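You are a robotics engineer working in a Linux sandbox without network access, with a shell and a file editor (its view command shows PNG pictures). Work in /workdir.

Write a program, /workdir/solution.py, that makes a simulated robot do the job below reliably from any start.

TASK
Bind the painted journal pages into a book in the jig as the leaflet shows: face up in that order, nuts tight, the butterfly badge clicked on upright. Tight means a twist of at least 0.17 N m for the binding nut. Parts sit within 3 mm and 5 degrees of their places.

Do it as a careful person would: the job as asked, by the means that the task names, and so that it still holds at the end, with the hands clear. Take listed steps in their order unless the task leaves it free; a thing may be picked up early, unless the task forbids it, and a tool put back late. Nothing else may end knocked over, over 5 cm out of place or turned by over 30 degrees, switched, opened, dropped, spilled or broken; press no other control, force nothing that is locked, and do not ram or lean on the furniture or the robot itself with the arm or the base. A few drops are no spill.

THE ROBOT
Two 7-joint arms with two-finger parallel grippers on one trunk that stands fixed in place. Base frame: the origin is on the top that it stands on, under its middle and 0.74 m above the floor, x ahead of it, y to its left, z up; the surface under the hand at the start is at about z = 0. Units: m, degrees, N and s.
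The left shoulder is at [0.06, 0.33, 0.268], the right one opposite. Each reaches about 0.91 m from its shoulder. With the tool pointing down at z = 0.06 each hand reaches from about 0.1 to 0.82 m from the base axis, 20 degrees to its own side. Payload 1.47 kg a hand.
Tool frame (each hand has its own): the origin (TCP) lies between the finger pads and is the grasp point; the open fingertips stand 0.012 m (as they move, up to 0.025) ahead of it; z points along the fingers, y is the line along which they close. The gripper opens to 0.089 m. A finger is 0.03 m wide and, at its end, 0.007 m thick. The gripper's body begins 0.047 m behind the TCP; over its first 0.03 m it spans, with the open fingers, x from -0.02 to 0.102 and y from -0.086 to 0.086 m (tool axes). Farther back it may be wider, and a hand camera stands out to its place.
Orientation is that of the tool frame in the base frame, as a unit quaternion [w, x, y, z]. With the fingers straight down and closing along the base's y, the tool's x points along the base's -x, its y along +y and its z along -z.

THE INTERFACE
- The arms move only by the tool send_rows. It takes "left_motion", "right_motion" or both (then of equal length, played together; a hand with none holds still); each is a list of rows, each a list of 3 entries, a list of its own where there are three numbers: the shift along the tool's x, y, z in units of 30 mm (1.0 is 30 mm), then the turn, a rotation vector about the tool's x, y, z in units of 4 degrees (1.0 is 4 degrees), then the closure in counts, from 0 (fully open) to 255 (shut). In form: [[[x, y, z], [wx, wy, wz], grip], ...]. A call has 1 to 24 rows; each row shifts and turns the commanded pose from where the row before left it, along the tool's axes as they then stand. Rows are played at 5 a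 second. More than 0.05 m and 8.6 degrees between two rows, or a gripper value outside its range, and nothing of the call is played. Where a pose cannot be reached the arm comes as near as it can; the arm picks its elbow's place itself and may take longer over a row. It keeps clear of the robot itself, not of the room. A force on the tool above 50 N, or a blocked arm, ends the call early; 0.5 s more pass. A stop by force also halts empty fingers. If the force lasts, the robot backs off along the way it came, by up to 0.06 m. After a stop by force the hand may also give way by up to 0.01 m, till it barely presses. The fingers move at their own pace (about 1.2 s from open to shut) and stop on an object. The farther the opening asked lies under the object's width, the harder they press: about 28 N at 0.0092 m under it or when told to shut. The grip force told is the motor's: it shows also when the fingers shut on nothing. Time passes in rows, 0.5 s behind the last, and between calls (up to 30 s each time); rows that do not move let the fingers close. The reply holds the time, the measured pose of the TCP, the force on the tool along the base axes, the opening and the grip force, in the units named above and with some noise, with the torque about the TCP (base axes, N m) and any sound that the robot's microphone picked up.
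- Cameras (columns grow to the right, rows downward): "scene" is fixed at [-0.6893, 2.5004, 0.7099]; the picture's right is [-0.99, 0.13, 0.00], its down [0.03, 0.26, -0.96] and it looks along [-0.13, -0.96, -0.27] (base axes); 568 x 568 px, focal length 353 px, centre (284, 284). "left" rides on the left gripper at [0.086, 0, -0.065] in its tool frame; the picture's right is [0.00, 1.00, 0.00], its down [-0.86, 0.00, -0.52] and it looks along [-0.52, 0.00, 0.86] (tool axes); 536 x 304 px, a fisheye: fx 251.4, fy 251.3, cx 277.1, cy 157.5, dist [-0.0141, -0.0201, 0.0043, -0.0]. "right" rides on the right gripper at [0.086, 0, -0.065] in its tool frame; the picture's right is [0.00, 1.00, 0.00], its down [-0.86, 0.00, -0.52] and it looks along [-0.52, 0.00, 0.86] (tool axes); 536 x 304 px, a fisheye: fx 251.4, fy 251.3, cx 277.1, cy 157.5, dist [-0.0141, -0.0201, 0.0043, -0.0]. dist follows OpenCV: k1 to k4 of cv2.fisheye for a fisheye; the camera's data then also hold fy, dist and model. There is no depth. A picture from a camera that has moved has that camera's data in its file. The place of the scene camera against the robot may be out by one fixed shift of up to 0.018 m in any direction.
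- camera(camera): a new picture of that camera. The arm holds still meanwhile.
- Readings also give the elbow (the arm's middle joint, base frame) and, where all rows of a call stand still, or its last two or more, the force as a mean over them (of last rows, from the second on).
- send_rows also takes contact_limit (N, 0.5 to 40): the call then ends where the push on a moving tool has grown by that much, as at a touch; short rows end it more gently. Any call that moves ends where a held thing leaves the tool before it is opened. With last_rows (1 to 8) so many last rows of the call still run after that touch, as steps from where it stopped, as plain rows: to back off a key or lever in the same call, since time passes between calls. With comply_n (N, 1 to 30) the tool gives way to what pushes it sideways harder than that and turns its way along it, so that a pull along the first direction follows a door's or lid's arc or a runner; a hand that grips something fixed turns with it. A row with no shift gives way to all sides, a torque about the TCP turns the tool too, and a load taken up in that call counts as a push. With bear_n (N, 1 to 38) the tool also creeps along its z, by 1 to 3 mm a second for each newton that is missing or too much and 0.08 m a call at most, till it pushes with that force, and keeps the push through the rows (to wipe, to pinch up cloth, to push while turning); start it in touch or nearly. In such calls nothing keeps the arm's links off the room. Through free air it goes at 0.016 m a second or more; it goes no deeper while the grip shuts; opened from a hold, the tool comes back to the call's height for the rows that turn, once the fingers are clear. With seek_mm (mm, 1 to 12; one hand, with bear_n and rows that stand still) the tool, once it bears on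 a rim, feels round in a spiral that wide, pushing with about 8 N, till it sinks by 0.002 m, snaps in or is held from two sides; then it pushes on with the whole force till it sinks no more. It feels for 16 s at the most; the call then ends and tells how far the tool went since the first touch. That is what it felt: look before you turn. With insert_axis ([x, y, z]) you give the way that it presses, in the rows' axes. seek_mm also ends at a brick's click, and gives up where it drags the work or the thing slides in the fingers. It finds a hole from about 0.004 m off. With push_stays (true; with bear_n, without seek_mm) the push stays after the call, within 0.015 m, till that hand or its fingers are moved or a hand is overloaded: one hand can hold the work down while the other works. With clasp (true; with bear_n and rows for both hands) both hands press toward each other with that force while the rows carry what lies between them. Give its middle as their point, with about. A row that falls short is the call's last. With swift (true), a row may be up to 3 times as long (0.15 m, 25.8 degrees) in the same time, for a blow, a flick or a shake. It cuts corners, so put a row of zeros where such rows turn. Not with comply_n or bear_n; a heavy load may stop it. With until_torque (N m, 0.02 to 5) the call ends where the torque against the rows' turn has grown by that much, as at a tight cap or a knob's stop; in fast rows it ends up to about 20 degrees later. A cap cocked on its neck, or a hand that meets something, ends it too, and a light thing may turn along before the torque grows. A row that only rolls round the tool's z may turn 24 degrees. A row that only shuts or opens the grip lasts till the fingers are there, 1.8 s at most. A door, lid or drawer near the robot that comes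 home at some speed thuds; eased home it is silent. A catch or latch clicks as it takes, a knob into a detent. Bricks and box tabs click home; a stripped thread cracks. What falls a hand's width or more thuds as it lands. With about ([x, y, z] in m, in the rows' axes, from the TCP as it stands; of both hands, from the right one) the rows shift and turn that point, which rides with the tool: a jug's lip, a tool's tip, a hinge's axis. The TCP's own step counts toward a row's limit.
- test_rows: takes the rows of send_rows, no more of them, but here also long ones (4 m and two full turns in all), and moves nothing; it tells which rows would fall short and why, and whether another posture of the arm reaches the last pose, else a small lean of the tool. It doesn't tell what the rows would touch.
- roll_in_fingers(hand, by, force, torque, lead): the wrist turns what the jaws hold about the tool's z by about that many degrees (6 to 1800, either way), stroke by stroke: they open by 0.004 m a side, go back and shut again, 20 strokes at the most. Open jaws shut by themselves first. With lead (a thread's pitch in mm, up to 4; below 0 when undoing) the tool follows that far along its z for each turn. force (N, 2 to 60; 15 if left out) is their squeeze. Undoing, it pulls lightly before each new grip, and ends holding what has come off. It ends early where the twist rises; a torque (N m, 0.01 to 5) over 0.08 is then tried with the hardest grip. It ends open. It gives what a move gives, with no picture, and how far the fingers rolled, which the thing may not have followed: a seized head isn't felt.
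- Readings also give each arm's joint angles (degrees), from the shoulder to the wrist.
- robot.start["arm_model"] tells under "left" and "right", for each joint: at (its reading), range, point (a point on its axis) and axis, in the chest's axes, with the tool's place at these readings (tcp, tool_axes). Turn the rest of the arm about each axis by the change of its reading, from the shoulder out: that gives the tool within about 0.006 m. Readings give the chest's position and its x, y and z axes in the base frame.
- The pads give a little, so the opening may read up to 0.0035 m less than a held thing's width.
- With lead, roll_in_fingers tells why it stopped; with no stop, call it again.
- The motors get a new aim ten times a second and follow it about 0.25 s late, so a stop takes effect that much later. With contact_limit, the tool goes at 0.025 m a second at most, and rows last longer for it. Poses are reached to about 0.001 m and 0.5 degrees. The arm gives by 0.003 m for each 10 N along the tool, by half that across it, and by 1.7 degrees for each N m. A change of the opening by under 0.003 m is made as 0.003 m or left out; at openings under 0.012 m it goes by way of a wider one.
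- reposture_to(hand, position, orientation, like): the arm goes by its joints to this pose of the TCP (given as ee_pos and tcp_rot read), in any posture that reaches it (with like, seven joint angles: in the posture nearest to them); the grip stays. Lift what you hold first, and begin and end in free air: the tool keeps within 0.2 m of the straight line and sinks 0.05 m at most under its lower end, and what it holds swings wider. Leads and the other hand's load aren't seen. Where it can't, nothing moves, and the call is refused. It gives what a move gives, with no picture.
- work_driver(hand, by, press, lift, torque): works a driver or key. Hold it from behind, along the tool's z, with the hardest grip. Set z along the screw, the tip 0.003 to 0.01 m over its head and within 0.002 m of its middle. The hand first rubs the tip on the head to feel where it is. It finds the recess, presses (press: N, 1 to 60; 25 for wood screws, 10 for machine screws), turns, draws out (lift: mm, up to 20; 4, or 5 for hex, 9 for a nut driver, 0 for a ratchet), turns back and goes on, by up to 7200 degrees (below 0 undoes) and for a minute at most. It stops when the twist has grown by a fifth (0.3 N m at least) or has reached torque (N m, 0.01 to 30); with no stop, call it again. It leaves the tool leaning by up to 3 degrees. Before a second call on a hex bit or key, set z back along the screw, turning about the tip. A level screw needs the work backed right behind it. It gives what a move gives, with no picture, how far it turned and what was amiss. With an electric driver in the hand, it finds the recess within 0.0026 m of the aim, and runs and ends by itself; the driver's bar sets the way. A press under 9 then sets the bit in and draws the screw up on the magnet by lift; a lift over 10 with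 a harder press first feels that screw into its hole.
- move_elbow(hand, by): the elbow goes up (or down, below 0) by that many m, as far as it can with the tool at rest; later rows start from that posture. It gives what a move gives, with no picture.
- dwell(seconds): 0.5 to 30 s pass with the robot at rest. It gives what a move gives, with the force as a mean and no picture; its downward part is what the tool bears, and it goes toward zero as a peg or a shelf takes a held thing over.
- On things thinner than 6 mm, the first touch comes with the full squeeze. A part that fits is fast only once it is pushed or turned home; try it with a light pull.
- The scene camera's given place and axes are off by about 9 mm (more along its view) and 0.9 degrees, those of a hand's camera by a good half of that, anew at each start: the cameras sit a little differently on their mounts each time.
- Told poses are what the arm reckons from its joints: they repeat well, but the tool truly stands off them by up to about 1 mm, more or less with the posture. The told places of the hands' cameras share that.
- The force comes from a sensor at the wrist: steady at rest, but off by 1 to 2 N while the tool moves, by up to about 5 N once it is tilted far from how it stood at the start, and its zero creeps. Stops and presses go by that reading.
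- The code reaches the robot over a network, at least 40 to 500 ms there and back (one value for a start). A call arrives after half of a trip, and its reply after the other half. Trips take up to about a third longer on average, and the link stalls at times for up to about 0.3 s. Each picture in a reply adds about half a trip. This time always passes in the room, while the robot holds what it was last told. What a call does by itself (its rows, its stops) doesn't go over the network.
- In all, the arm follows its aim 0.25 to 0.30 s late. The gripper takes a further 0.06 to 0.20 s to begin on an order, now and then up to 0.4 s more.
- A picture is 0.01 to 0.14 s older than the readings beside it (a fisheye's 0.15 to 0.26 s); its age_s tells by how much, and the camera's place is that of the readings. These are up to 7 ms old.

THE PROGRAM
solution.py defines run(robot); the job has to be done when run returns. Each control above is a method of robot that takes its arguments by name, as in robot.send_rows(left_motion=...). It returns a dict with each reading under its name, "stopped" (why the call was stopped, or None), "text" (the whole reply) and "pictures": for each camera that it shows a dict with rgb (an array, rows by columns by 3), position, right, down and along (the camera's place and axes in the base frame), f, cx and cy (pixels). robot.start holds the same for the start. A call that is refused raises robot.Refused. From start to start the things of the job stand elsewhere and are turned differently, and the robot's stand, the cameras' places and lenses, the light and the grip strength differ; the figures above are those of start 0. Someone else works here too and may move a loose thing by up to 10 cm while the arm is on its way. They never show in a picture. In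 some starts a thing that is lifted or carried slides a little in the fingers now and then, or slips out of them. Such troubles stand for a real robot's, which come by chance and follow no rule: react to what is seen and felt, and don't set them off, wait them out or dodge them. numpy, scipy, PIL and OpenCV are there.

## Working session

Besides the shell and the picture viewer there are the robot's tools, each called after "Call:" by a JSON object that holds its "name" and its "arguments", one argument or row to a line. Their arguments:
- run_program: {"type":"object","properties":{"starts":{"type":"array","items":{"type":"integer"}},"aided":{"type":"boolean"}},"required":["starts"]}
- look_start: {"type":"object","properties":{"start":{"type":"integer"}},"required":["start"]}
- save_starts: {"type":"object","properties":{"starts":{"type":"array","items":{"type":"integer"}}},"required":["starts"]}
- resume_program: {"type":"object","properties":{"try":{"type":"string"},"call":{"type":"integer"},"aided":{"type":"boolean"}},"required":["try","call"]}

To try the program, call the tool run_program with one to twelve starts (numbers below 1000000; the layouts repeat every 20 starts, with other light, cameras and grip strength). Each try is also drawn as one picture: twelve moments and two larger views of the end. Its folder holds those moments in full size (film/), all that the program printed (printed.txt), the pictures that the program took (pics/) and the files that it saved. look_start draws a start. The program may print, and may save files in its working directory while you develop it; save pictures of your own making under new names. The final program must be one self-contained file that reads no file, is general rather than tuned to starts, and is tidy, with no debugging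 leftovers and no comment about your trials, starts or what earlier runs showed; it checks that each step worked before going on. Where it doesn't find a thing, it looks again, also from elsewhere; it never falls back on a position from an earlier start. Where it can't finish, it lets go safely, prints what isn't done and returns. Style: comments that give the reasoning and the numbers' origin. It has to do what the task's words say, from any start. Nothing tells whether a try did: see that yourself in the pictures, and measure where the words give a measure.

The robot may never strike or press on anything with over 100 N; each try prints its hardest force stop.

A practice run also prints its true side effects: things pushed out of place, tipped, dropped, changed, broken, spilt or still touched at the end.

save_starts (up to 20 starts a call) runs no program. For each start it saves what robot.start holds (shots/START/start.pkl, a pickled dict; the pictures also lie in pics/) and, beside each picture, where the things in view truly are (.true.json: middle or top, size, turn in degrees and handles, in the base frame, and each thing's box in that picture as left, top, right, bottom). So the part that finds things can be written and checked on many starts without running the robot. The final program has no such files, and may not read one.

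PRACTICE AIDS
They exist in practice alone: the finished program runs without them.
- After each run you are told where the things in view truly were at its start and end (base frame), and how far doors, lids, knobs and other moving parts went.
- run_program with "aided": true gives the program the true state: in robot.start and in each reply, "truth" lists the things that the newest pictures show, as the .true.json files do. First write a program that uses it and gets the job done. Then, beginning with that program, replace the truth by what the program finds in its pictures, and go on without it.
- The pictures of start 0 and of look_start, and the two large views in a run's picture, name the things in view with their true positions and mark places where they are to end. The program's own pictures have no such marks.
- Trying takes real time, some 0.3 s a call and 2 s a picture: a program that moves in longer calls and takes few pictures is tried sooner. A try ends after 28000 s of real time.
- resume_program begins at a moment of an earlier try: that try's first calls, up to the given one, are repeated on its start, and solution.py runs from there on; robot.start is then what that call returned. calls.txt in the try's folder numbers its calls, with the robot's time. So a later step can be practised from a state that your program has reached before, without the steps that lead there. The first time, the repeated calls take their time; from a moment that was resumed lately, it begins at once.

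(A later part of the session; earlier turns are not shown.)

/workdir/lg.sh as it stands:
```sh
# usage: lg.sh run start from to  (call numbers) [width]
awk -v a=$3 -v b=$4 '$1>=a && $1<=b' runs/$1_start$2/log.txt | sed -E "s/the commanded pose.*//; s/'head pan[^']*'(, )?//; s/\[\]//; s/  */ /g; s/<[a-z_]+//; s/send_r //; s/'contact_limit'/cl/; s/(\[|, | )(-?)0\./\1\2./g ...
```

Call:
{"name": "run_program", "arguments": {
  "starts": [1,2,4,8,9,10,12,16,18,19],
  "aided": true
}}

```text
start 1: the program ran to its end; ended at 1038 s after 579 calls; force stops 0; side effects: none; picture: runs/028_start1/film.png
truly, at the start (base frame, m): red painted page middle [0.253, -0.255, 0.03], turned -86.0 degrees; yellow butterfly page middle [0.409, 0.415, 0.03], turned -93.0 degrees; teal painted page middle [0.253, 0.415, 0.03], turned -88.0 degrees; white intention page middle [0.409, 0.26, 0.03], turned -95.0 degrees; front cover middle [0.409, -0.255, 0.033], turned -87.0 degrees; spine strip middle [0.266, -0.09, 0.022], turned -90.0 degrees; binding nut middle [0.053, 0.114, 0.006], turned 139.0 degrees; binding nut middle [0.166, 0.392, 0.01], turned 24.0 degrees; butterfly badge middle [0.437, -0.029, 0.015], turned 5.0 degrees; back cover middle [0.286, 0.08, 0.044], turned -90.0 degrees; binding board middle [0.331, 0.08, 0.018], turned -90.0 degrees; binding leaflet middle [0.598, 0.08, 0.133], turned -90.0 degrees
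truly, at the end (base frame, m): red painted page middle [0.286, 0.081, 0.033], turned -90.0 degrees; yellow butterfly page middle [0.286, 0.081, 0.036], turned -90.0 degrees; teal painted page middle [0.286, 0.081, 0.038], turned -90.0 degrees; white intention page middle [0.287, 0.081, 0.041], turned -89.0 degrees; front cover middle [0.286, 0.081, 0.045], turned -90.0 degrees; spine strip middle [0.286, 0.133, 0.047], turned -90.0 degrees; binding nut middle [0.323, 0.133, 0.055], turned 128.0 degrees; binding nut middle [0.251, 0.133, 0.055], turned 0.0 degrees; butterfly badge middle [0.301, 0.071, 0.05], turned -90.0 degrees; yellow brush cloth middle [0.311, 0.627, 0.021], its own corners [[0.232, 0.543, 0.004], [0.315, 0.608, 0.001], [0.359, 0.713, 0.001], [0.201, 0.615, 0.001]], 23% lying open; small green canvas middle [0.591, 0.57, 0.009], turned -176.0 degrees
[128] done: find the jig and the parts
[189] done: lay the red page on the posts
[245] done: lay the yellow page on the posts
[301] done: lay the teal page on the posts
[355] done: lay the white page on the posts
[410] done: lay the front cover on the posts
[465] done: lay the spine strip on the posts
[692] done: tighten the far nut
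[970] done: tighten the near nut
[1032] done: click the badge on

start 2: the program ran to its end; ended at 348 s after 283 calls; force stops 0; side effects: none; picture: runs/028_start2/film.png
truly, at the start (base frame, m): red painted page middle [0.253, -0.355, 0.03], turned -86.0 degrees; yellow butterfly page middle [0.409, 0.315, 0.03], turned -93.0 degrees; teal painted page middle [0.253, 0.315, 0.03], turned -88.0 degrees; white intention page middle [0.409, 0.16, 0.03], turned -95.0 degrees; front cover middle [0.409, -0.355, 0.033], turned -87.0 degrees; spine strip middle [0.266, -0.19, 0.022], turned -90.0 degrees; binding nut middle [0.161, 0.113, 0.006], turned 108.0 degrees; binding nut middle [0.277, -0.138, 0.015], turned 68.0 degrees; butterfly badge middle [0.412, -0.127, 0.015], turned 84.0 degrees; back cover middle [0.286, -0.02, 0.044], turned -90.0 degrees; binding board middle [0.331, -0.02, 0.018], turned -90.0 degrees; binding leaflet middle [0.598, -0.02, 0.133], turned -90.0 degrees
truly, at the end (base frame, m): red painted page middle [0.286, -0.019, 0.033], turned -90.0 degrees; yellow butterfly page middle [0.286, -0.019, 0.036], turned -90.0 degrees; teal painted page middle [0.253, 0.315, 0.03], turned -88.0 degrees; white intention page middle [0.409, 0.16, 0.03], turned -95.0 degrees; front cover middle [0.409, -0.355, 0.033], turned -87.0 degrees; spine strip middle [0.266, -0.19, 0.022], turned -90.0 degrees; binding nut middle [0.161, 0.113, 0.006], turned 108.0 degrees; binding nut middle [0.277, -0.138, 0.015], turned 68.0 degrees; butterfly badge middle [0.412, -0.127, 0.015], turned 84.0 degrees; back cover middle [0.286, -0.02, 0.044], turned -90.0 degrees; binding board middle [0.331, -0.02, 0.018], turned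 -90.0 degrees; yellow brush cloth middle [0.311, 0.527, 0.021], its own corners [[0.232, 0.443, 0.004], [0.315, 0.508, 0.001], [0.359, 0.613, 0.001], [0.201, 0.515, 0.001]], 23% lying open; binding leaflet middle [0.598, -0.02, 0.133], turned -90.0 degrees; small green canvas middle [0.591, 0.47, 0.009], turned -176.0 degrees
[135] done: find the jig and the parts
[188] done: lay the red page on the posts
[246]   the right hand did not get where it was sent: None
[253] done: lay the yellow page on the posts
[268]   no camera can be brought over the teal page
[278]   no camera can be brought over the teal page
[288]   no camera can be brought over the teal page
[298]   no camera can be brought over the teal page
[308]   no camera can be brought over the teal page
[318]   no camera can be brought over the teal page
[328]   no camera can be brought over the teal page
[338]   no camera can be brought over the teal page
[338] NOT done: lay the teal page on the posts; lay the white page on the posts; lay the front cover on the posts; lay the spine strip on the posts; tighten the far nut; tighten the near nut; click the badge on
[348] the right arm finds no way to its parking place

start 4: the program ran to its end; ended at 864 s after 591 calls; force stops 0; side effects: none; picture: runs/028_start4/film.png
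truly, at the start (base frame, m): red painted page middle [0.253, -0.355, 0.03], turned -86.0 degrees; yellow butterfly page middle [0.409, 0.315, 0.03], turned -93.0 degrees; teal painted page middle [0.253, 0.315, 0.03], turned -88.0 degrees; white intention page middle [0.409, 0.16, 0.03], turned -95.0 degrees; front cover middle [0.409, -0.355, 0.033], turned -87.0 degrees; spine strip middle [0.266, -0.19, 0.022], turned -90.0 degrees; binding nut middle [0.269, 0.133, 0.015], turned -150.0 degrees; binding nut middle [0.17, 0.291, 0.011], turned 131.0 degrees; butterfly badge middle [0.396, -0.051, 0.015], turned 42.0 degrees; binding leaflet middle [0.598, -0.02, 0.133], turned -90.0 degrees; binding board middle [0.331, -0.02, 0.018], turned -90.0 degrees; back cover middle [0.286, -0.02, 0.044], turned -90.0 degrees; small green canvas middle [0.591, 0.47, 0.009], turned -176.0 degrees
truly, at the end (base frame, m): red painted page middle [0.286, -0.02, 0.033], turned -90.0 degrees; yellow butterfly page middle [0.286, -0.02, 0.036], turned -90.0 degrees; teal painted page middle [0.286, -0.02, 0.038], turned -90.0 degrees; white intention page middle [0.286, -0.02, 0.041], turned -90.0 degrees; front cover middle [0.286, -0.02, 0.045], turned -90.0 degrees; spine strip middle [0.286, 0.033, 0.047], turned -91.0 degrees; binding nut middle [0.17, 0.291, 0.011], turned 131.0 degrees; butterfly badge middle [0.396, -0.051, 0.015], turned 42.0 degrees; yellow brush cloth middle [0.311, 0.527, 0.021], its own corners [[0.232, 0.443, 0.004], [0.315, 0.508, 0.001], [0.359, 0.613, 0.001], [0.201, 0.515, 0.001]], 23% lying open; small blue canvas middle [0.591, -0.53, 0.009], turned -86.0 degrees; small green canvas middle [0.591, 0.47, 0.009], turned -176.0 degrees
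[128] done: find the jig and the parts
[175] done: lay the red page on the posts
[229] done: lay the yellow page on the posts
[290] done: lay the teal page on the posts
[339] done: lay the white page on the posts
[387] done: lay the front cover on the posts
[448] done: lay the spine strip on the posts
[658] done: tighten the far nut
[679]   neither hand can take the nut where it lies
[707]   neither hand can take the nut where it lies
[732]   neither hand can take the nut where it lies
[759]   neither hand can take the nut where it lies
[785]   neither hand can take the nut where it lies
[812]   neither hand can take the nut where it lies
[838]   neither hand can take the nut where it lies
[863]   neither hand can take the nut where it lies
[863] NOT done: tighten the near nut; click the badge on

start 8: the program ran to its end; ended at 1387 s after 781 calls; force stops 0; side effects: none; picture: runs/028_start8/film.png
truly, at the start (base frame, m): red painted page middle [0.253, -0.355, 0.03], turned -86.0 degrees; yellow butterfly page middle [0.409, 0.315, 0.03], turned -93.0 degrees; teal painted page middle [0.253, 0.315, 0.03], turned -88.0 degrees; white intention page middle [0.409, 0.16, 0.03], turned -95.0 degrees; front cover middle [0.409, -0.355, 0.033], turned -87.0 degrees; spine strip middle [0.266, -0.19, 0.022], turned -90.0 degrees; binding nut middle [0.117, 0.008, 0.006], turned -76.0 degrees; binding nut middle [0.169, 0.286, 0.011], turned -119.0 degrees; butterfly badge middle [0.391, 0.004, 0.015], turned 179.0 degrees; binding leaflet middle [0.601, -0.048, 0.133], turned -90.0 degrees; binding board middle [0.331, -0.02, 0.018], turned -90.0 degrees; back cover middle [0.286, -0.02, 0.044], turned -90.0 degrees
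truly, at the end (base frame, m): red painted page middle [0.287, -0.019, 0.033], turned -90.0 degrees; yellow butterfly page middle [0.287, -0.019, 0.036], turned -90.0 degrees; teal painted page middle [0.287, -0.019, 0.038], turned -90.0 degrees; front cover middle [0.286, -0.019, 0.045], turned -90.0 degrees; spine strip middle [0.287, 0.033, 0.047], turned -90.0 degrees; binding nut middle [0.323, 0.033, 0.055], turned -92.0 degrees; binding nut middle [0.251, 0.033, 0.055], turned -155.0 degrees; yellow brush cloth middle [0.311, 0.527, 0.021], its own corners [[0.232, 0.443, 0.004], [0.315, 0.508, 0.001], [0.359, 0.613, 0.001], [0.201, 0.515, 0.001]], 23% lying open; small blue canvas middle [0.591, -0.53, 0.009], turned -86.0 degrees; small green canvas middle [0.591, 0.47, 0.009], turned -176.0 degrees
[134] done: find the jig and the parts
[183] done: lay the red page on the posts
[213]   the right hand did not get where it was sent: stopped in row 3 (right hand): the held thing left the tool; the commanded pose is now the measured one
[262] done: lay the yellow page on the posts
[330] done: lay the teal page on the posts
[382] done: lay the white page on the posts
[435] done: lay the front cover on the posts
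[533]   no spine strip is to be seen
[672] done: lay the spine strip on the posts
[900] done: tighten the far nut
[971]   the left hand does not hold the nut
[1020]   the left hand did not get where it was sent: stopped in row 4 (left hand): the held thing left the tool; the commanded pose is now the measured one
[1316] done: tighten the near nut
[1382] done: click the badge on

start 9: the program ran to its end; ended at 266 s after 208 calls; force stops 0; side effects: none; picture: runs/028_start9/film.png
truly, at the start (base frame, m): red painted page middle [0.203, -0.405, 0.03], turned -86.0 degrees; yellow butterfly page middle [0.359, 0.265, 0.03], turned -93.0 degrees; teal painted page middle [0.203, 0.265, 0.03], turned -88.0 degrees; white intention page middle [0.359, 0.11, 0.03], turned -95.0 degrees; front cover middle [0.359, -0.405, 0.033], turned -87.0 degrees; spine strip middle [0.216, -0.24, 0.022], turned -90.0 degrees; binding nut middle [0.036, 0.146, 0.006], turned 134.0 degrees; binding nut middle [0.234, 0.078, 0.015], turned 41.0 degrees; butterfly badge middle [0.336, -0.197, 0.015], turned -119.0 degrees; binding leaflet middle [0.548, -0.07, 0.133], turned -90.0 degrees; binding board middle [0.281, -0.07, 0.018], turned -90.0 degrees; back cover middle [0.236, -0.07, 0.044], turned -90.0 degrees; small blue canvas middle [0.541, -0.58, 0.009], turned -86.0 degrees
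truly, at the end (base frame, m): red painted page middle [0.236, -0.07, 0.033], turned -90.0 degrees; yellow butterfly page middle [0.336, 0.162, 0.033], turned -93.0 degrees; teal painted page middle [0.203, 0.265, 0.03], turned -88.0 degrees; white intention page middle [0.359, 0.11, 0.03], turned -95.0 degrees; front cover middle [0.359, -0.405, 0.033], turned -87.0 degrees; spine strip middle [0.216, -0.24, 0.022], turned -90.0 degrees; binding nut middle [0.036, 0.146, 0.006], turned 134.0 degrees; binding nut middle [0.234, 0.078, 0.015], turned 41.0 degrees; butterfly badge middle [0.336, -0.197, 0.015], turned -119.0 degrees; yellow brush cloth middle [0.261, 0.477, 0.021], its own corners [[0.182, 0.393, 0.004], [0.266, 0.458, 0.001], [0.309, 0.563, 0.001], [0.151, 0.465, 0.001]], 23% lying open; small blue canvas middle [0.541, -0.58, 0.009], turned -86.0 degrees; small green canvas middle [0.541, 0.42, 0.009], turned -176.0 degrees
[132] done: find the jig and the parts
[185] done: lay the red page on the posts
[216]   the right hand did not get where it was sent: stopped in row 6 (right hand): the held thing left the tool; the commanded pose is now the measured one
[229]   there is no way to get a finger under the yellow page
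[234]   there is no way to get a finger under the yellow page
[239]   there is no way to get a finger under the yellow page
[244]   there is no way to get a finger under the yellow page
[249]   there is no way to get a finger under the yellow page
[254]   there is no way to get a finger under the yellow page
[259]   there is no way to get a finger under the yellow page
[259] NOT done: lay the yellow page on the posts; lay the teal page on the posts; lay the white page on the posts; lay the front cover on the posts; lay the spine strip on the posts; tighten the far nut; tighten the near nut; click the badge on

start 10: the program ran to its end; ended at 1182 s after 542 calls; force stops 0; side effects: none; picture: runs/028_start10/film.png
truly, at the start (base frame, m): red painted page middle [0.253, -0.455, 0.03], turned -86.0 degrees; yellow butterfly page middle [0.409, 0.215, 0.03], turned -93.0 degrees; teal painted page middle [0.253, 0.215, 0.03], turned -88.0 degrees; white intention page middle [0.409, 0.06, 0.03], turned -95.0 degrees; front cover middle [0.409, -0.455, 0.033], turned -87.0 degrees; spine strip middle [0.266, -0.29, 0.022], turned -90.0 degrees; binding nut middle [0.181, 0.023, 0.015], turned -132.0 degrees; binding nut middle [0.113, 0.161, 0.006], turned -113.0 degrees; butterfly badge middle [0.412, -0.248, 0.015], turned 20.0 degrees; back cover middle [0.286, -0.12, 0.044], turned -90.0 degrees; binding leaflet middle [0.598, -0.12, 0.133], turned -90.0 degrees; binding board middle [0.331, -0.12, 0.018], turned -90.0 degrees
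truly, at the end (base frame, m): red painted page middle [0.286, -0.119, 0.033], turned -90.0 degrees; yellow butterfly page middle [0.287, -0.119, 0.036], turned -90.0 degrees; teal painted page middle [0.287, -0.119, 0.038], turned -90.0 degrees; front cover middle [0.286, -0.119, 0.045], turned -90.0 degrees; spine strip middle [0.286, -0.067, 0.047], turned -90.0 degrees; binding nut middle [0.323, -0.067, 0.055], turned -146.0 degrees; binding nut middle [0.251, -0.067, 0.055], turned -128.0 degrees; butterfly badge middle [0.301, -0.129, 0.05], turned -91.0 degrees; yellow brush cloth middle [0.311, 0.427, 0.021], its own corners [[0.232, 0.343, 0.004], [0.316, 0.408, 0.001], [0.359, 0.513, 0.001], [0.201, 0.415, 0.001]], 23% lying open; small blue canvas middle [0.591, -0.63, 0.009], turned -86.0 degrees
[157] done: find the jig and the parts
[216] done: lay the red page on the posts
[293] done: lay the yellow page on the posts
[374] done: lay the teal page on the posts
[441] done: lay the white page on the posts
[505] done: lay the front cover on the posts
[575] done: lay the spine strip on the posts
[809] done: tighten the far nut
[1095] done: tighten the near nut
[1175] done: click the badge on

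start 12: the program ran to its end; ended at 1056 s after 574 calls; force stops 0; side effects: none; picture: runs/028_start12/film.png
truly, at the start (base frame, m): red painted page middle [0.253, -0.355, 0.03], turned -86.0 degrees; yellow butterfly page middle [0.409, 0.315, 0.03], turned -93.0 degrees; teal painted page middle [0.253, 0.315, 0.03], turned -88.0 degrees; white intention page middle [0.409, 0.16, 0.03], turned -95.0 degrees; front cover middle [0.409, -0.355, 0.033], turned -87.0 degrees; spine strip middle [0.266, -0.19, 0.022], turned -90.0 degrees; binding nut middle [0.215, 0.154, 0.015], turned -41.0 degrees; binding nut middle [0.105, 0.234, 0.006], turned 154.0 degrees; butterfly badge middle [0.436, -0.169, 0.015], turned 162.0 degrees; back cover middle [0.286, -0.02, 0.044], turned -90.0 degrees; binding board middle [0.331, -0.02, 0.018], turned -90.0 degrees; binding leaflet middle [0.598, -0.02, 0.133], turned -90.0 degrees; small blue canvas middle [0.591, -0.53, 0.009], turned -86.0 degrees
truly, at the end (base frame, m): red painted page middle [0.286, -0.019, 0.033], turned -90.0 degrees; yellow butterfly page middle [0.287, -0.019, 0.036], turned -90.0 degrees; front cover middle [0.286, -0.019, 0.045], turned -90.0 degrees; spine strip middle [0.287, 0.033, 0.047], turned -90.0 degrees; binding nut middle [0.323, 0.033, 0.055], turned -53.0 degrees; binding nut middle [0.251, 0.033, 0.055], turned 139.0 degrees; butterfly badge middle [0.301, -0.029, 0.05], turned -90.0 degrees; yellow brush cloth middle [0.311, 0.527, 0.021], its own corners [[0.232, 0.443, 0.004], [0.315, 0.508, 0.001], [0.359, 0.613, 0.001], [0.201, 0.515, 0.001]], 23% lying open; small blue canvas middle [0.591, -0.53, 0.009], turned -86.0 degrees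; small green canvas middle [0.591, 0.47, 0.009], turned -176.0 degrees
[129] done: find the jig and the parts
[177] done: lay the red page on the posts
[244] done: lay the yellow page on the posts
[299] done: lay the teal page on the posts
[350] done: lay the white page on the posts
[401] done: lay the front cover on the posts
[458] done: lay the spine strip on the posts
[676] done: tighten the far nut
[959] done: tighten the near nut
[972]   the badge no longer shows where it was
[1050] done: click the badge on

start 16: the program ran to its end; ended at 1022 s after 722 calls; force stops 0; side effects: none; picture: runs/028_start16/film.png
truly, at the start (base frame, m): red painted page middle [0.253, -0.355, 0.03], turned -86.0 degrees; yellow butterfly page middle [0.409, 0.315, 0.03], turned -93.0 degrees; teal painted page middle [0.253, 0.315, 0.03], turned -88.0 degrees; white intention page middle [0.409, 0.16, 0.03], turned -95.0 degrees; front cover middle [0.409, -0.355, 0.033], turned -87.0 degrees; spine strip middle [0.266, -0.19, 0.022], turned -90.0 degrees; binding nut middle [0.183, -0.043, 0.015], turned 58.0 degrees; binding nut middle [0.165, 0.352, 0.01], turned -69.0 degrees; butterfly badge middle [0.43, -0.015, 0.015], turned 98.0 degrees; back cover middle [0.286, -0.02, 0.044], turned -90.0 degrees; binding board middle [0.331, -0.02, 0.018], turned -90.0 degrees; binding leaflet middle [0.598, -0.02, 0.133], turned -90.0 degrees; small blue canvas middle [0.591, -0.53, 0.009], turned -86.0 degrees
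truly, at the end (base frame, m): red painted page middle [0.286, -0.02, 0.033], turned -90.0 degrees; yellow butterfly page middle [0.287, -0.02, 0.036], turned -90.0 degrees; teal painted page middle [0.286, -0.019, 0.038], turned -90.0 degrees; white intention page middle [0.409, 0.16, 0.03], turned -95.0 degrees; front cover middle [0.409, -0.355, 0.033], turned -87.0 degrees; spine strip middle [0.266, -0.19, 0.022], turned -90.0 degrees; binding nut middle [0.183, -0.043, 0.015], turned 58.0 degrees; binding nut middle [0.165, 0.352, 0.01], turned -69.0 degrees; butterfly badge middle [0.43, -0.015, 0.015], turned 98.0 degrees; yellow brush cloth middle [0.311, 0.527, 0.021], its own corners [[0.232, 0.443, 0.004], [0.315, 0.508, 0.001], [0.359, 0.613, 0.001], [0.201, 0.515, 0.001]], 23% lying open; small blue canvas middle [0.591, -0.53, 0.009], turned -86.0 degrees; small green canvas middle [0.591, 0.47, 0.009], turned -176.0 degrees
[59]   the jig with the back cover is not to be seen
[206] done: find the jig and the parts
[275] done: lay the red page on the posts
[345] done: lay the yellow page on the posts
[412] done: lay the teal page on the posts
[498]   no white page is to be seen
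[575]   no white page is to be seen
[649]   no white page is to be seen
[719]   no white page is to be seen
[793]   no white page is to be seen
[867]   no white page is to be seen
[939]   no white page is to be seen
[1014]   no white page is to be seen
[1014] NOT done: lay the white page on the posts; lay the front cover on the posts; lay the spine strip on the posts; tighten the far nut; tighten the near nut; click the badge on

start 18: the program ran to its end; ended at 324 s after 284 calls; force stops 0; side effects: none; picture: runs/028_start18/film.png
truly, at the start (base frame, m): red painted page middle [0.203, -0.405, 0.03], turned -86.0 degrees; yellow butterfly page middle [0.359, 0.265, 0.03], turned -93.0 degrees; teal painted page middle [0.203, 0.265, 0.03], turned -88.0 degrees; white intention page middle [0.359, 0.11, 0.03], turned -95.0 degrees; front cover middle [0.359, -0.405, 0.033], turned -87.0 degrees; spine strip middle [0.216, -0.24, 0.022], turned -90.0 degrees; binding nut middle [0.118, -0.01, 0.011], turned -101.0 degrees; binding nut middle [0.176, -0.167, 0.015], turned 167.0 degrees; butterfly badge middle [0.407, -0.212, 0.015], turned -9.0 degrees; binding leaflet middle [0.548, -0.07, 0.133], turned -90.0 degrees; binding board middle [0.281, -0.07, 0.018], turned -90.0 degrees; back cover middle [0.236, -0.07, 0.044], turned -90.0 degrees; small blue canvas middle [0.541, -0.58, 0.009], turned -86.0 degrees
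truly, at the end (base frame, m): red painted page middle [0.236, -0.07, 0.033], turned -90.0 degrees; yellow butterfly page middle [0.236, -0.07, 0.036], turned -90.0 degrees; teal painted page middle [0.203, 0.265, 0.03], turned -88.0 degrees; white intention page middle [0.359, 0.11, 0.03], turned -95.0 degrees; front cover middle [0.359, -0.405, 0.033], turned -87.0 degrees; spine strip middle [0.216, -0.24, 0.022], turned -90.0 degrees; binding nut middle [0.118, -0.01, 0.011], turned -101.0 degrees; binding nut middle [0.176, -0.167, 0.015], turned 168.0 degrees; butterfly badge middle [0.407, -0.212, 0.015], turned -9.0 degrees; back cover middle [0.236, -0.07, 0.044], turned -90.0 degrees; binding board middle [0.281, -0.07, 0.018], turned -90.0 degrees; yellow brush cloth middle [0.261, 0.477, 0.021], its own corners [[0.182, 0.393, 0.004], [0.266, 0.458, 0.001], [0.309, 0.563, 0.001], [0.151, 0.465, 0.001]], 23% lying open; binding leaflet middle [0.548, -0.07, 0.133], turned -90.0 degrees; small green canvas middle [0.541, 0.42, 0.009], turned -176.0 degrees; blue cloth tray middle [0.341, -0.195, -0.342], turned -90.0 degrees
[129] done: find the jig and the parts
[174] done: lay the red page on the posts
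[233]   the right hand did not get where it was sent: None
[239] done: lay the yellow page on the posts
[251]   no camera can be brought over the teal page
[260]   no camera can be brought over the teal page
[269]   no camera can be brought over the teal page
[278]   no camera can be brought over the teal page
[287]   no camera can be brought over the teal page
[296]   no camera can be brought over the teal page
[305]   no camera can be brought over the teal page
[314]   no camera can be brought over the teal page
[314] NOT done: lay the teal page on the posts; lay the white page on the posts; lay the front cover on the posts; lay the spine strip on the posts; tighten the far nut; tighten the near nut; click the badge on
[323] the right arm finds no way to its parking place

start 19: the program ran to its end; ended at 1151 s after 598 calls; force stops 0; side effects: none; picture: runs/028_start19/film.png
truly, at the start (base frame, m): red painted page middle [0.253, -0.355, 0.03], turned -86.0 degrees; yellow butterfly page middle [0.409, 0.315, 0.03], turned -93.0 degrees; teal painted page middle [0.253, 0.315, 0.03], turned -88.0 degrees; white intention page middle [0.409, 0.16, 0.03], turned -95.0 degrees; front cover middle [0.409, -0.355, 0.033], turned -87.0 degrees; spine strip middle [0.266, -0.19, 0.022], turned -90.0 degrees; binding nut middle [0.107, 0.02, 0.006], turned -160.0 degrees; binding nut middle [0.167, 0.354, 0.011], turned -143.0 degrees; butterfly badge middle [0.462, 0.031, 0.015], turned -9.0 degrees; back cover middle [0.286, -0.02, 0.044], turned -90.0 degrees; binding leaflet middle [0.598, -0.02, 0.133], turned -90.0 degrees; binding board middle [0.331, -0.02, 0.018], turned -90.0 degrees
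truly, at the end (base frame, m): front cover middle [0.286, -0.019, 0.045], turned -90.0 degrees; spine strip middle [0.286, 0.032, 0.047], turned -90.0 degrees; binding nut middle [0.322, 0.033, 0.055], turned -176.0 degrees; binding nut middle [0.25, 0.033, 0.055], turned -156.0 degrees; butterfly badge middle [0.301, -0.029, 0.05], turned -91.0 degrees; yellow brush cloth middle [0.311, 0.527, 0.021], its own corners [[0.232, 0.443, 0.004], [0.315, 0.508, 0.001], [0.359, 0.613, 0.001], [0.201, 0.515, 0.001]], 23% lying open; small blue canvas middle [0.591, -0.53, 0.009], turned -86.0 degrees; small green canvas middle [0.591, 0.47, 0.009], turned -176.0 degrees
[137] done: find the jig and the parts
[189] done: lay the red page on the posts
[247] done: lay the yellow page on the posts
[311] done: lay the teal page on the posts
[373] done: lay the white page on the posts
[428] done: lay the front cover on the posts
[492] done: lay the spine strip on the posts
[765] done: tighten the far nut
[811]   the left hand did not get where it was sent: None
[1076] done: tighten the near nut
[1145] done: click the badge on
```

```bash
cd /workdir && for s in 2 18; do n=$(grep "did not get" runs/028_start$s/log.txt | head -1 | awk '{print $1}'); echo "== $s $n"; sh lg.sh 028 $s $((n-7)) $((n+22)) 200; done
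```

```text
== 2 173
 166 238.1 thread_sheet r {cl: 5} [.2402 -.0986 .0777] w .0024 F [.6 -1.8 .8] 
 168 239.3 see_held_sheet camera left #28
 168 239.3 fit see_held_sheet [ .2869 -.0194 .0651] y-0.2 tilt10.1 sh0.86 | TRUE yellow [.286 -.019 .064] y-90.0 t10 z[.051 .076]
 169 241.2 thread_sheet r {cl: 5} [.24 -.0983 .0696] w .0024 F [.3 -1.2 .6] 
 170 242.5 release_sheet r [.2401 -.0983 .0695] w .012 F [.4 -1.5 .7] 
 171 243.8 release_sheet r {cl: 5} [.2394 -.0959 .0651] w .012 F [.5 -1.4 .4] 
 172 245.7 release_sheet r {cl: 5} [.2402 -.1208 .0651] w .012 F [.6 -1.4 .5] 
 173 246.8 release_sheet r [.2397 -.1264 .0947] w .012 F [.4 -1.7 .3] ["right hand out of reach approached as far as the arm can: row 2 (row 2: the arm would meet the robot's body; short by .024 m and
 173 246.8 PRINT the right hand did not get where it was sent: None
 174 247.9 make_safe l [.287 .0879 .0996] w .0888 F [.0 -.2 -.1] 
 175 248.8 make_safe r [.2401 -.1264 .0946] w .012 F [.5 -1.5 .4] ["right hand out of reach approached as far as the arm can: row 1 (row 1: the arm would meet the robot's body; short by .005 m and .0 
 176 249.8 go_to_lookout l [.2871 .0885 .2003] w .0888 F [.0 -.2 .1] 
 177 250.7 go_to_lookout repost l [.2879 .0878 .2001] w .0888 F [-.3 -.4 .0] [-5 -45 37 155 52 64 -89] 
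 179 252.2 go_to_lookout l [.2871 .0885 .0827] w .0888 F [-.3 -.4 -.3] 
 181 253.3 bind_sheet camera left #29
 181 253.3 fit bind_sheet [ .2871 -.019 .0374] y-0.1 tilt0.5 sh0.82 | TRUE red pa [.286 -.019 .033] y-90.0 t0 z[.032 .035]
 181 253.3 PRINT done: lay the yellow page on the posts
 182 254.9 look_at l [.2872 .0883 .1997] w .0888 F [-.3 -.9 -.3] 
 183 257.6 look_at repost l [.2807 .5749 .3003] w .0888 F [-.2 -.5 -.2] [-49 -29 1 132 0 77 -94] 
 185 259.5 look_at l [.2803 .5754 .2999] w .0888 F [.0 -.3 -.2] 
 186 260.5 look_at r [.24 -.1261 .0946] w .012 F [.4 -1.5 .3] ["right hand out of reach approached as far as the arm can: row 1 (row 1: the arm would meet the robot's body; short by .035 m and .0 degr
 187 261.4 look_at r [.2401 -.1261 .0946] w .012 F [.2 -1.2 .3] ["right hand out of reach approached as far as the arm can: row 1 (row 1: the arm would meet the robot's body; short by .035 m and .0 de
 188 262.2 look_at r [.2401 -.1261 .0946] w .012 F [.2 -1.5 .1] ["right hand out of reach approached as far as the arm can: row 1 (row 1: the arm would meet the robot's body; short by .035 m and .0 de
 189 263.1 look_at r [.2401 -.1261 .0946] w .012 F [.2 -1.3 .3] ["right hand out of reach approached as far as the arm can: row 1 (row 1: the arm would meet the robot's body; short by .035 m and .0 de
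 190 264.0 look_at r [.2401 -.1261 .0946] w .012 F [.2 -1.4 .3] ["right hand out of reach approached as far as the arm can: row 1 (row 1: the arm would meet the robot's body; short by .035 m and .0 de
 191 264.9 look_at r [.24 -.1261 .0946] w .012 F [.5 -1.3 .2] ["right hand out of reach approached as far as the arm can: row 1 (row 1: the arm would meet the robot's body; short by .035 m and .0 degr
 192 265.8 look_at r [.24 -.1261 .0946] w .012 F [.2 -1.3 .2] ["right hand out of reach approached as far as the arm can: row 1 (row 1: the arm would meet the robot's body; short by .035 m and .0 degr
 193 266.7 look_at r [.2401 -.1261 .0946] w .012 F [.3 -1.1 .5] ["right hand out of reach approached as far as the arm can: row 1 (row 1: the arm would meet the robot's body; short by .035 m and .0 de
 194 267.6 look_at r [.2401 -.1261 .0946] w .012 F [.3 -1.1 .2] ["right hand out of reach approached as far as the arm can: row 1 (row 1: the arm would meet the robot's body; short by .035 m and .0 de
 195 268.5 look_at r [.2401 -.1261 .0946] w .012 F [.3 -1.3 .3] ["right hand out of reach approached as far as the arm can: row 1 (row 1: the arm would meet the robot's body; short by .035 m and .0 de
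 195 268.5 PRINT no camera can be brought over the teal page
== 18 174
 167 224.5 thread_sheet r {cl: 5} [.236 -.1473 .0781] w .0024 F [-.2 .3 .0] 
 169 225.6 see_held_sheet camera left #29
 169 225.6 fit see_held_sheet [ .2351 -.0687 .0636] y0.1 tilt10.2 sh0.81 | TRUE yellow [.236 -.069 .064] y-90.0 t10 z[.051 .077]
 170 227.4 thread_sheet r {cl: 5} [.2365 -.1475 .07] w .0024 F [.4 -.2 -.3] 
 171 228.4 release_sheet r [.2365 -.1475 .07] w .012 F [.3 -.2 -.2] 
 172 230.0 release_sheet r {cl: 5} [.2367 -.1449 .0656] w .012 F [.4 -.5 -.1] 
 173 231.8 release_sheet r {cl: 5} [.2362 -.1693 .0652] w .012 F [.2 -.1 .0] 
 174 233.0 release_sheet r [.2361 -.1725 .0847] w .012 F [-.2 .0 .1] ["right hand out of reach approached as far as the arm can: row 1 (row 1: the arm would meet the robot's body; short by .008 m and 
 174 233.0 PRINT the right hand did not get where it was sent: None
 175 234.0 make_safe l [.2354 .0386 .0999] w .0888 F [.0 .3 .1] 
 176 234.8 make_safe r [.2362 -.1724 .0848] w .012 F [-.2 .2 .1] ["right hand out of reach approached as far as the arm can: row 1 (row 1: the arm would meet the robot's body; short by .008 m and .0 d
 177 235.8 go_to_lookout l [.2355 .0385 .1997] w .0888 F [-.2 .1 .2] 
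 178 236.7 go_to_lookout repost l [.2355 .039 .2003] w .0888 F [-.2 .2 .2] [12 -46 37 157 52 58 -75] 
 180 237.9 go_to_lookout l [.2359 .0386 .0827] w .0888 F [.0 .3 .4] 
 182 239.0 bind_sheet camera left #30
 182 239.0 fit bind_sheet [ .2355 -.0694 .0369] y0.1 tilt0.3 sh0.93 | TRUE red pa [.236 -.07 .033] y-90.0 t0 z[.032 .035]
 182 239.0 PRINT done: lay the yellow page on the posts
 183 240.4 look_at l [.2354 .0389 .2004] w .0888 F [-.4 .3 .6] 
 184 242.4 look_at repost l [.2788 .5754 .3002] w .0888 F [.0 .2 .0] [-50 -30 1 132 1 77 -94] 
 186 243.3 look_at l [.2798 .575 .3002] w .0888 F [.0 .4 -.1] 
 187 244.2 look_at r [.2362 -.1725 .0848] w .012 F [-.2 .1 .1] ["right hand out of reach approached as far as the arm can: row 1 (row 1: the arm would meet the robot's body; short by .038 m and .0 deg
 188 245.0 look_at r [.2361 -.1725 .0848] w .012 F [-.2 .2 .0] ["right hand out of reach approached as far as the arm can: row 1 (row 1: the arm would meet the robot's body; short by .038 m and .0 deg
 189 245.8 look_at r [.2361 -.1725 .0848] w .012 F [-.1 .2 .0] ["right hand out of reach approached as far as the arm can: row 1 (row 1: the arm would meet the robot's body; short by .038 m and .0 deg
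 190 246.7 look_at r [.2362 -.1725 .0848] w .012 F [-.2 .1 .0] ["right hand out of reach approached as far as the arm can: row 1 (row 1: the arm would meet the robot's body; short by .038 m and .0 deg
 191 247.5 look_at r [.2362 -.1725 .0848] w .012 F [-.1 .1 .0] ["right hand out of reach approached as far as the arm can: row 1 (row 1: the arm would meet the robot's body; short by .038 m and .0 deg
 192 248.3 look_at r [.2362 -.1725 .0848] w .012 F [-.2 .1 .0] ["right hand out of reach approached as far as the arm can: row 1 (row 1: the arm would meet the robot's body; short by .038 m and .0 deg
 193 249.2 look_at r [.2362 -.1725 .0848] w .012 F [-.2 .2 .1] ["right hand out of reach approached as far as the arm can: row 1 (row 1: the arm would meet the robot's body; short by .038 m and .0 deg
 194 250.0 look_at r [.2362 -.1725 .0848] w .012 F [-.3 .1 .0] ["right hand out of reach approached as far as the arm can: row 1 (row 1: the arm would meet the robot's body; short by .038 m and .0 deg
 195 250.8 look_at r [.2362 -.1725 .0848] w .012 F [-.2 .1 .0] ["right hand out of reach approached as far as the arm can: row 1 (row 1: the arm would meet the robot's body; short by .038 m and .0 deg
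 196 251.6 look_at r [.2361 -.1725 .0848] w .012 F [-.1 .1 .1] ["right hand out of reach approached as far as the arm can: row 1 (row 1: the arm would meet the robot's body; short by .038 m and .0 deg
 196 251.6 PRINT no camera can be brought over the teal page
```

```bash
cd /workdir && for s in 8 9; do n=$(grep "PRINT.*left the tool" runs/028_start$s/log.txt | head -1 | awk '{print $1}'); echo "== $s $n"; sh lg.sh 028 $s $((n-9)) $((n+14)) 220; done
```

```text
== 8 147
 138 200.2 take_sheet repost r [.4056 .2348 .1997] w .0883 F [.9 .6 .0] [54 21 3 106 47 25 20] 
 140 202.1 take_sheet r [.4044 .2356 .1222] w .0883 F [.9 .5 .4] 
 142 203.3 check_still_there camera right #24
 142 203.3 fit check_still_there [.4091 .3167 .0315] y-2.9 tilt0.0 sh0.93 | TRUE yellow [.409 .315 .03] y-93.0 t0 z[.029 .032]
 143 206.3 take_sheet r [.4057 .2351 .0729] w .0285 F [.9 .0 .1] 
 144 208.4 take_sheet r {cl: 5} [.4066 .2572 .0458] w .0285 F [1.1 .2 .2] 
 145 209.6 take_sheet r [.4062 .2576 .0761] w .0285 F [1.0 .4 .2] 
 146 212.1 take_sheet r [.4065 .2574 .0758] w .0025 F [1.1 .7 .9] 
 147 213.4 take_sheet r [.4064 .2569 .1353] w .0 F [1.1 .0 .1] ['stopped in row 3 (right hand): the held thing left the tool; 
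 147 213.4 PRINT the right hand did not get where it was sent: stopped in row 3 (right hand): the held thing left the tool; 
 148 214.6 look_at r [.4062 .2568 .1996] w .0 F [1.1 .1 .7] 
 149 217.1 look_at repost r [.4101 .2634 .2002] w .0 F [.6 .5 .4] [54 33 4 82 12 49 -40] 
 151 218.2 look_at r [.4099 .2642 .1418] w .0 F [.4 .4 .3] 
 152 220.3 look_at r [.41 .2642 .1409] w .0887 F [.6 .4 .1] 
 154 221.4 look_at camera right #25
 154 221.4 fit examine [.409 .3227 .0315] y-1.8 tilt0.0 sh0.93 | TRUE yellow [.408 .322 .03] y-92.0 t0 z[.029 .032]
 155 223.4 take_sheet r [.4097 .2631 .1998] w .0887 F [.7 .4 .1] 
 156 225.4 take_sheet repost r [.4062 .2411 .1995] w .0887 F [.9 .2 .2] [55 22 2 105 48 26 19] 
 158 226.6 take_sheet r [.4069 .2418 .1225] w .0887 F [1.1 .6 .7] 
 160 227.7 check_still_there camera right #26
 160 227.7 fit check_still_there [.4084 .3233 .0315] y-1.7 tilt0.0 sh0.91 | TRUE yellow [.408 .322 .03] y-92.0 t0 z[.029 .032]
 161 230.2 take_sheet r [.4065 .2414 .0737] w .0279 F [.9 .5 .6] 
== 9 154
 146 204.7 take_sheet r [.3545 .1833 .1218] w .0888 F [.4 .1 .7] 
 148 205.8 check_still_there camera right #25
 148 205.8 fit check_still_there [.3583 .2651 .0315] y-3.0 tilt0.0 sh0.93 | TRUE yellow [.359 .265 .03] y-93.0 t0 z[.029 .032]
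 149 208.1 take_sheet r [.3546 .1839 .0721] w .0281 F [.3 .2 .3] 
 150 210.3 take_sheet r {cl: 5} [.3553 .2057 .0451] w .0281 F [.3 .1 1.0] 
 151 211.7 take_sheet r [.3558 .2063 .0754] w .0281 F [.8 .0 1.0] 
 152 213.3 take_sheet r [.3558 .2063 .0753] w .0024 F [.6 .3 .8] 
 153 214.5 take_sheet r [.3558 .2058 .1349] w .0024 F [.3 -.1 .5] 
 154 216.4 thread_sheet r [.3181 .043 .1335] w .0 F [.3 .0 1.2] ['stopped in row 6 (right hand): the held thing left the tool; 
 154 216.4 PRINT the right hand did not get where it was sent: stopped in row 6 (right hand): the held thing left the tool; 
 155 217.8 look_at r [.3177 .0425 .2004] w .0 F [.8 -.1 1.3] 
 156 220.4 look_at repost r [.3491 .0623 .2001] w .0 F [-.5 .6 -.2] [32 1 15 123 24 52 -88] 
 158 221.5 look_at r [.3488 .0629 .1411] w .0 F [-.2 .8 .1] 
 159 223.6 look_at r [.3488 .0626 .1408] w .0888 F [-.4 .4 .0] 
 161 224.7 look_at camera right #26
 162 226.1 look_at r [.3491 .0625 .2008] w .0888 F [-.1 .7 .3] 
 163 227.2 look_at repost r [.3655 .1121 .2001] w .0888 F [-.3 .5 .1] [44 10 5 112 23 54 -84] 
 165 228.3 look_at r [.3655 .1123 .1411] w .0888 F [-.4 .4 -.1] 
 167 229.4 look_at camera right #27
 167 229.4 fit examine [.3361 .1626 .0315] y-3.0 tilt0.0 sh0.61 | TRUE yellow [.336 .162 .033] y-93.0 t0 z[.031 .034]
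 167 229.4 PRINT there is no way to get a finger under the yellow page
 168 231.2 look_at r [.3653 .111 .2003] w .0888 F [-.3 .5 -.4] 
```

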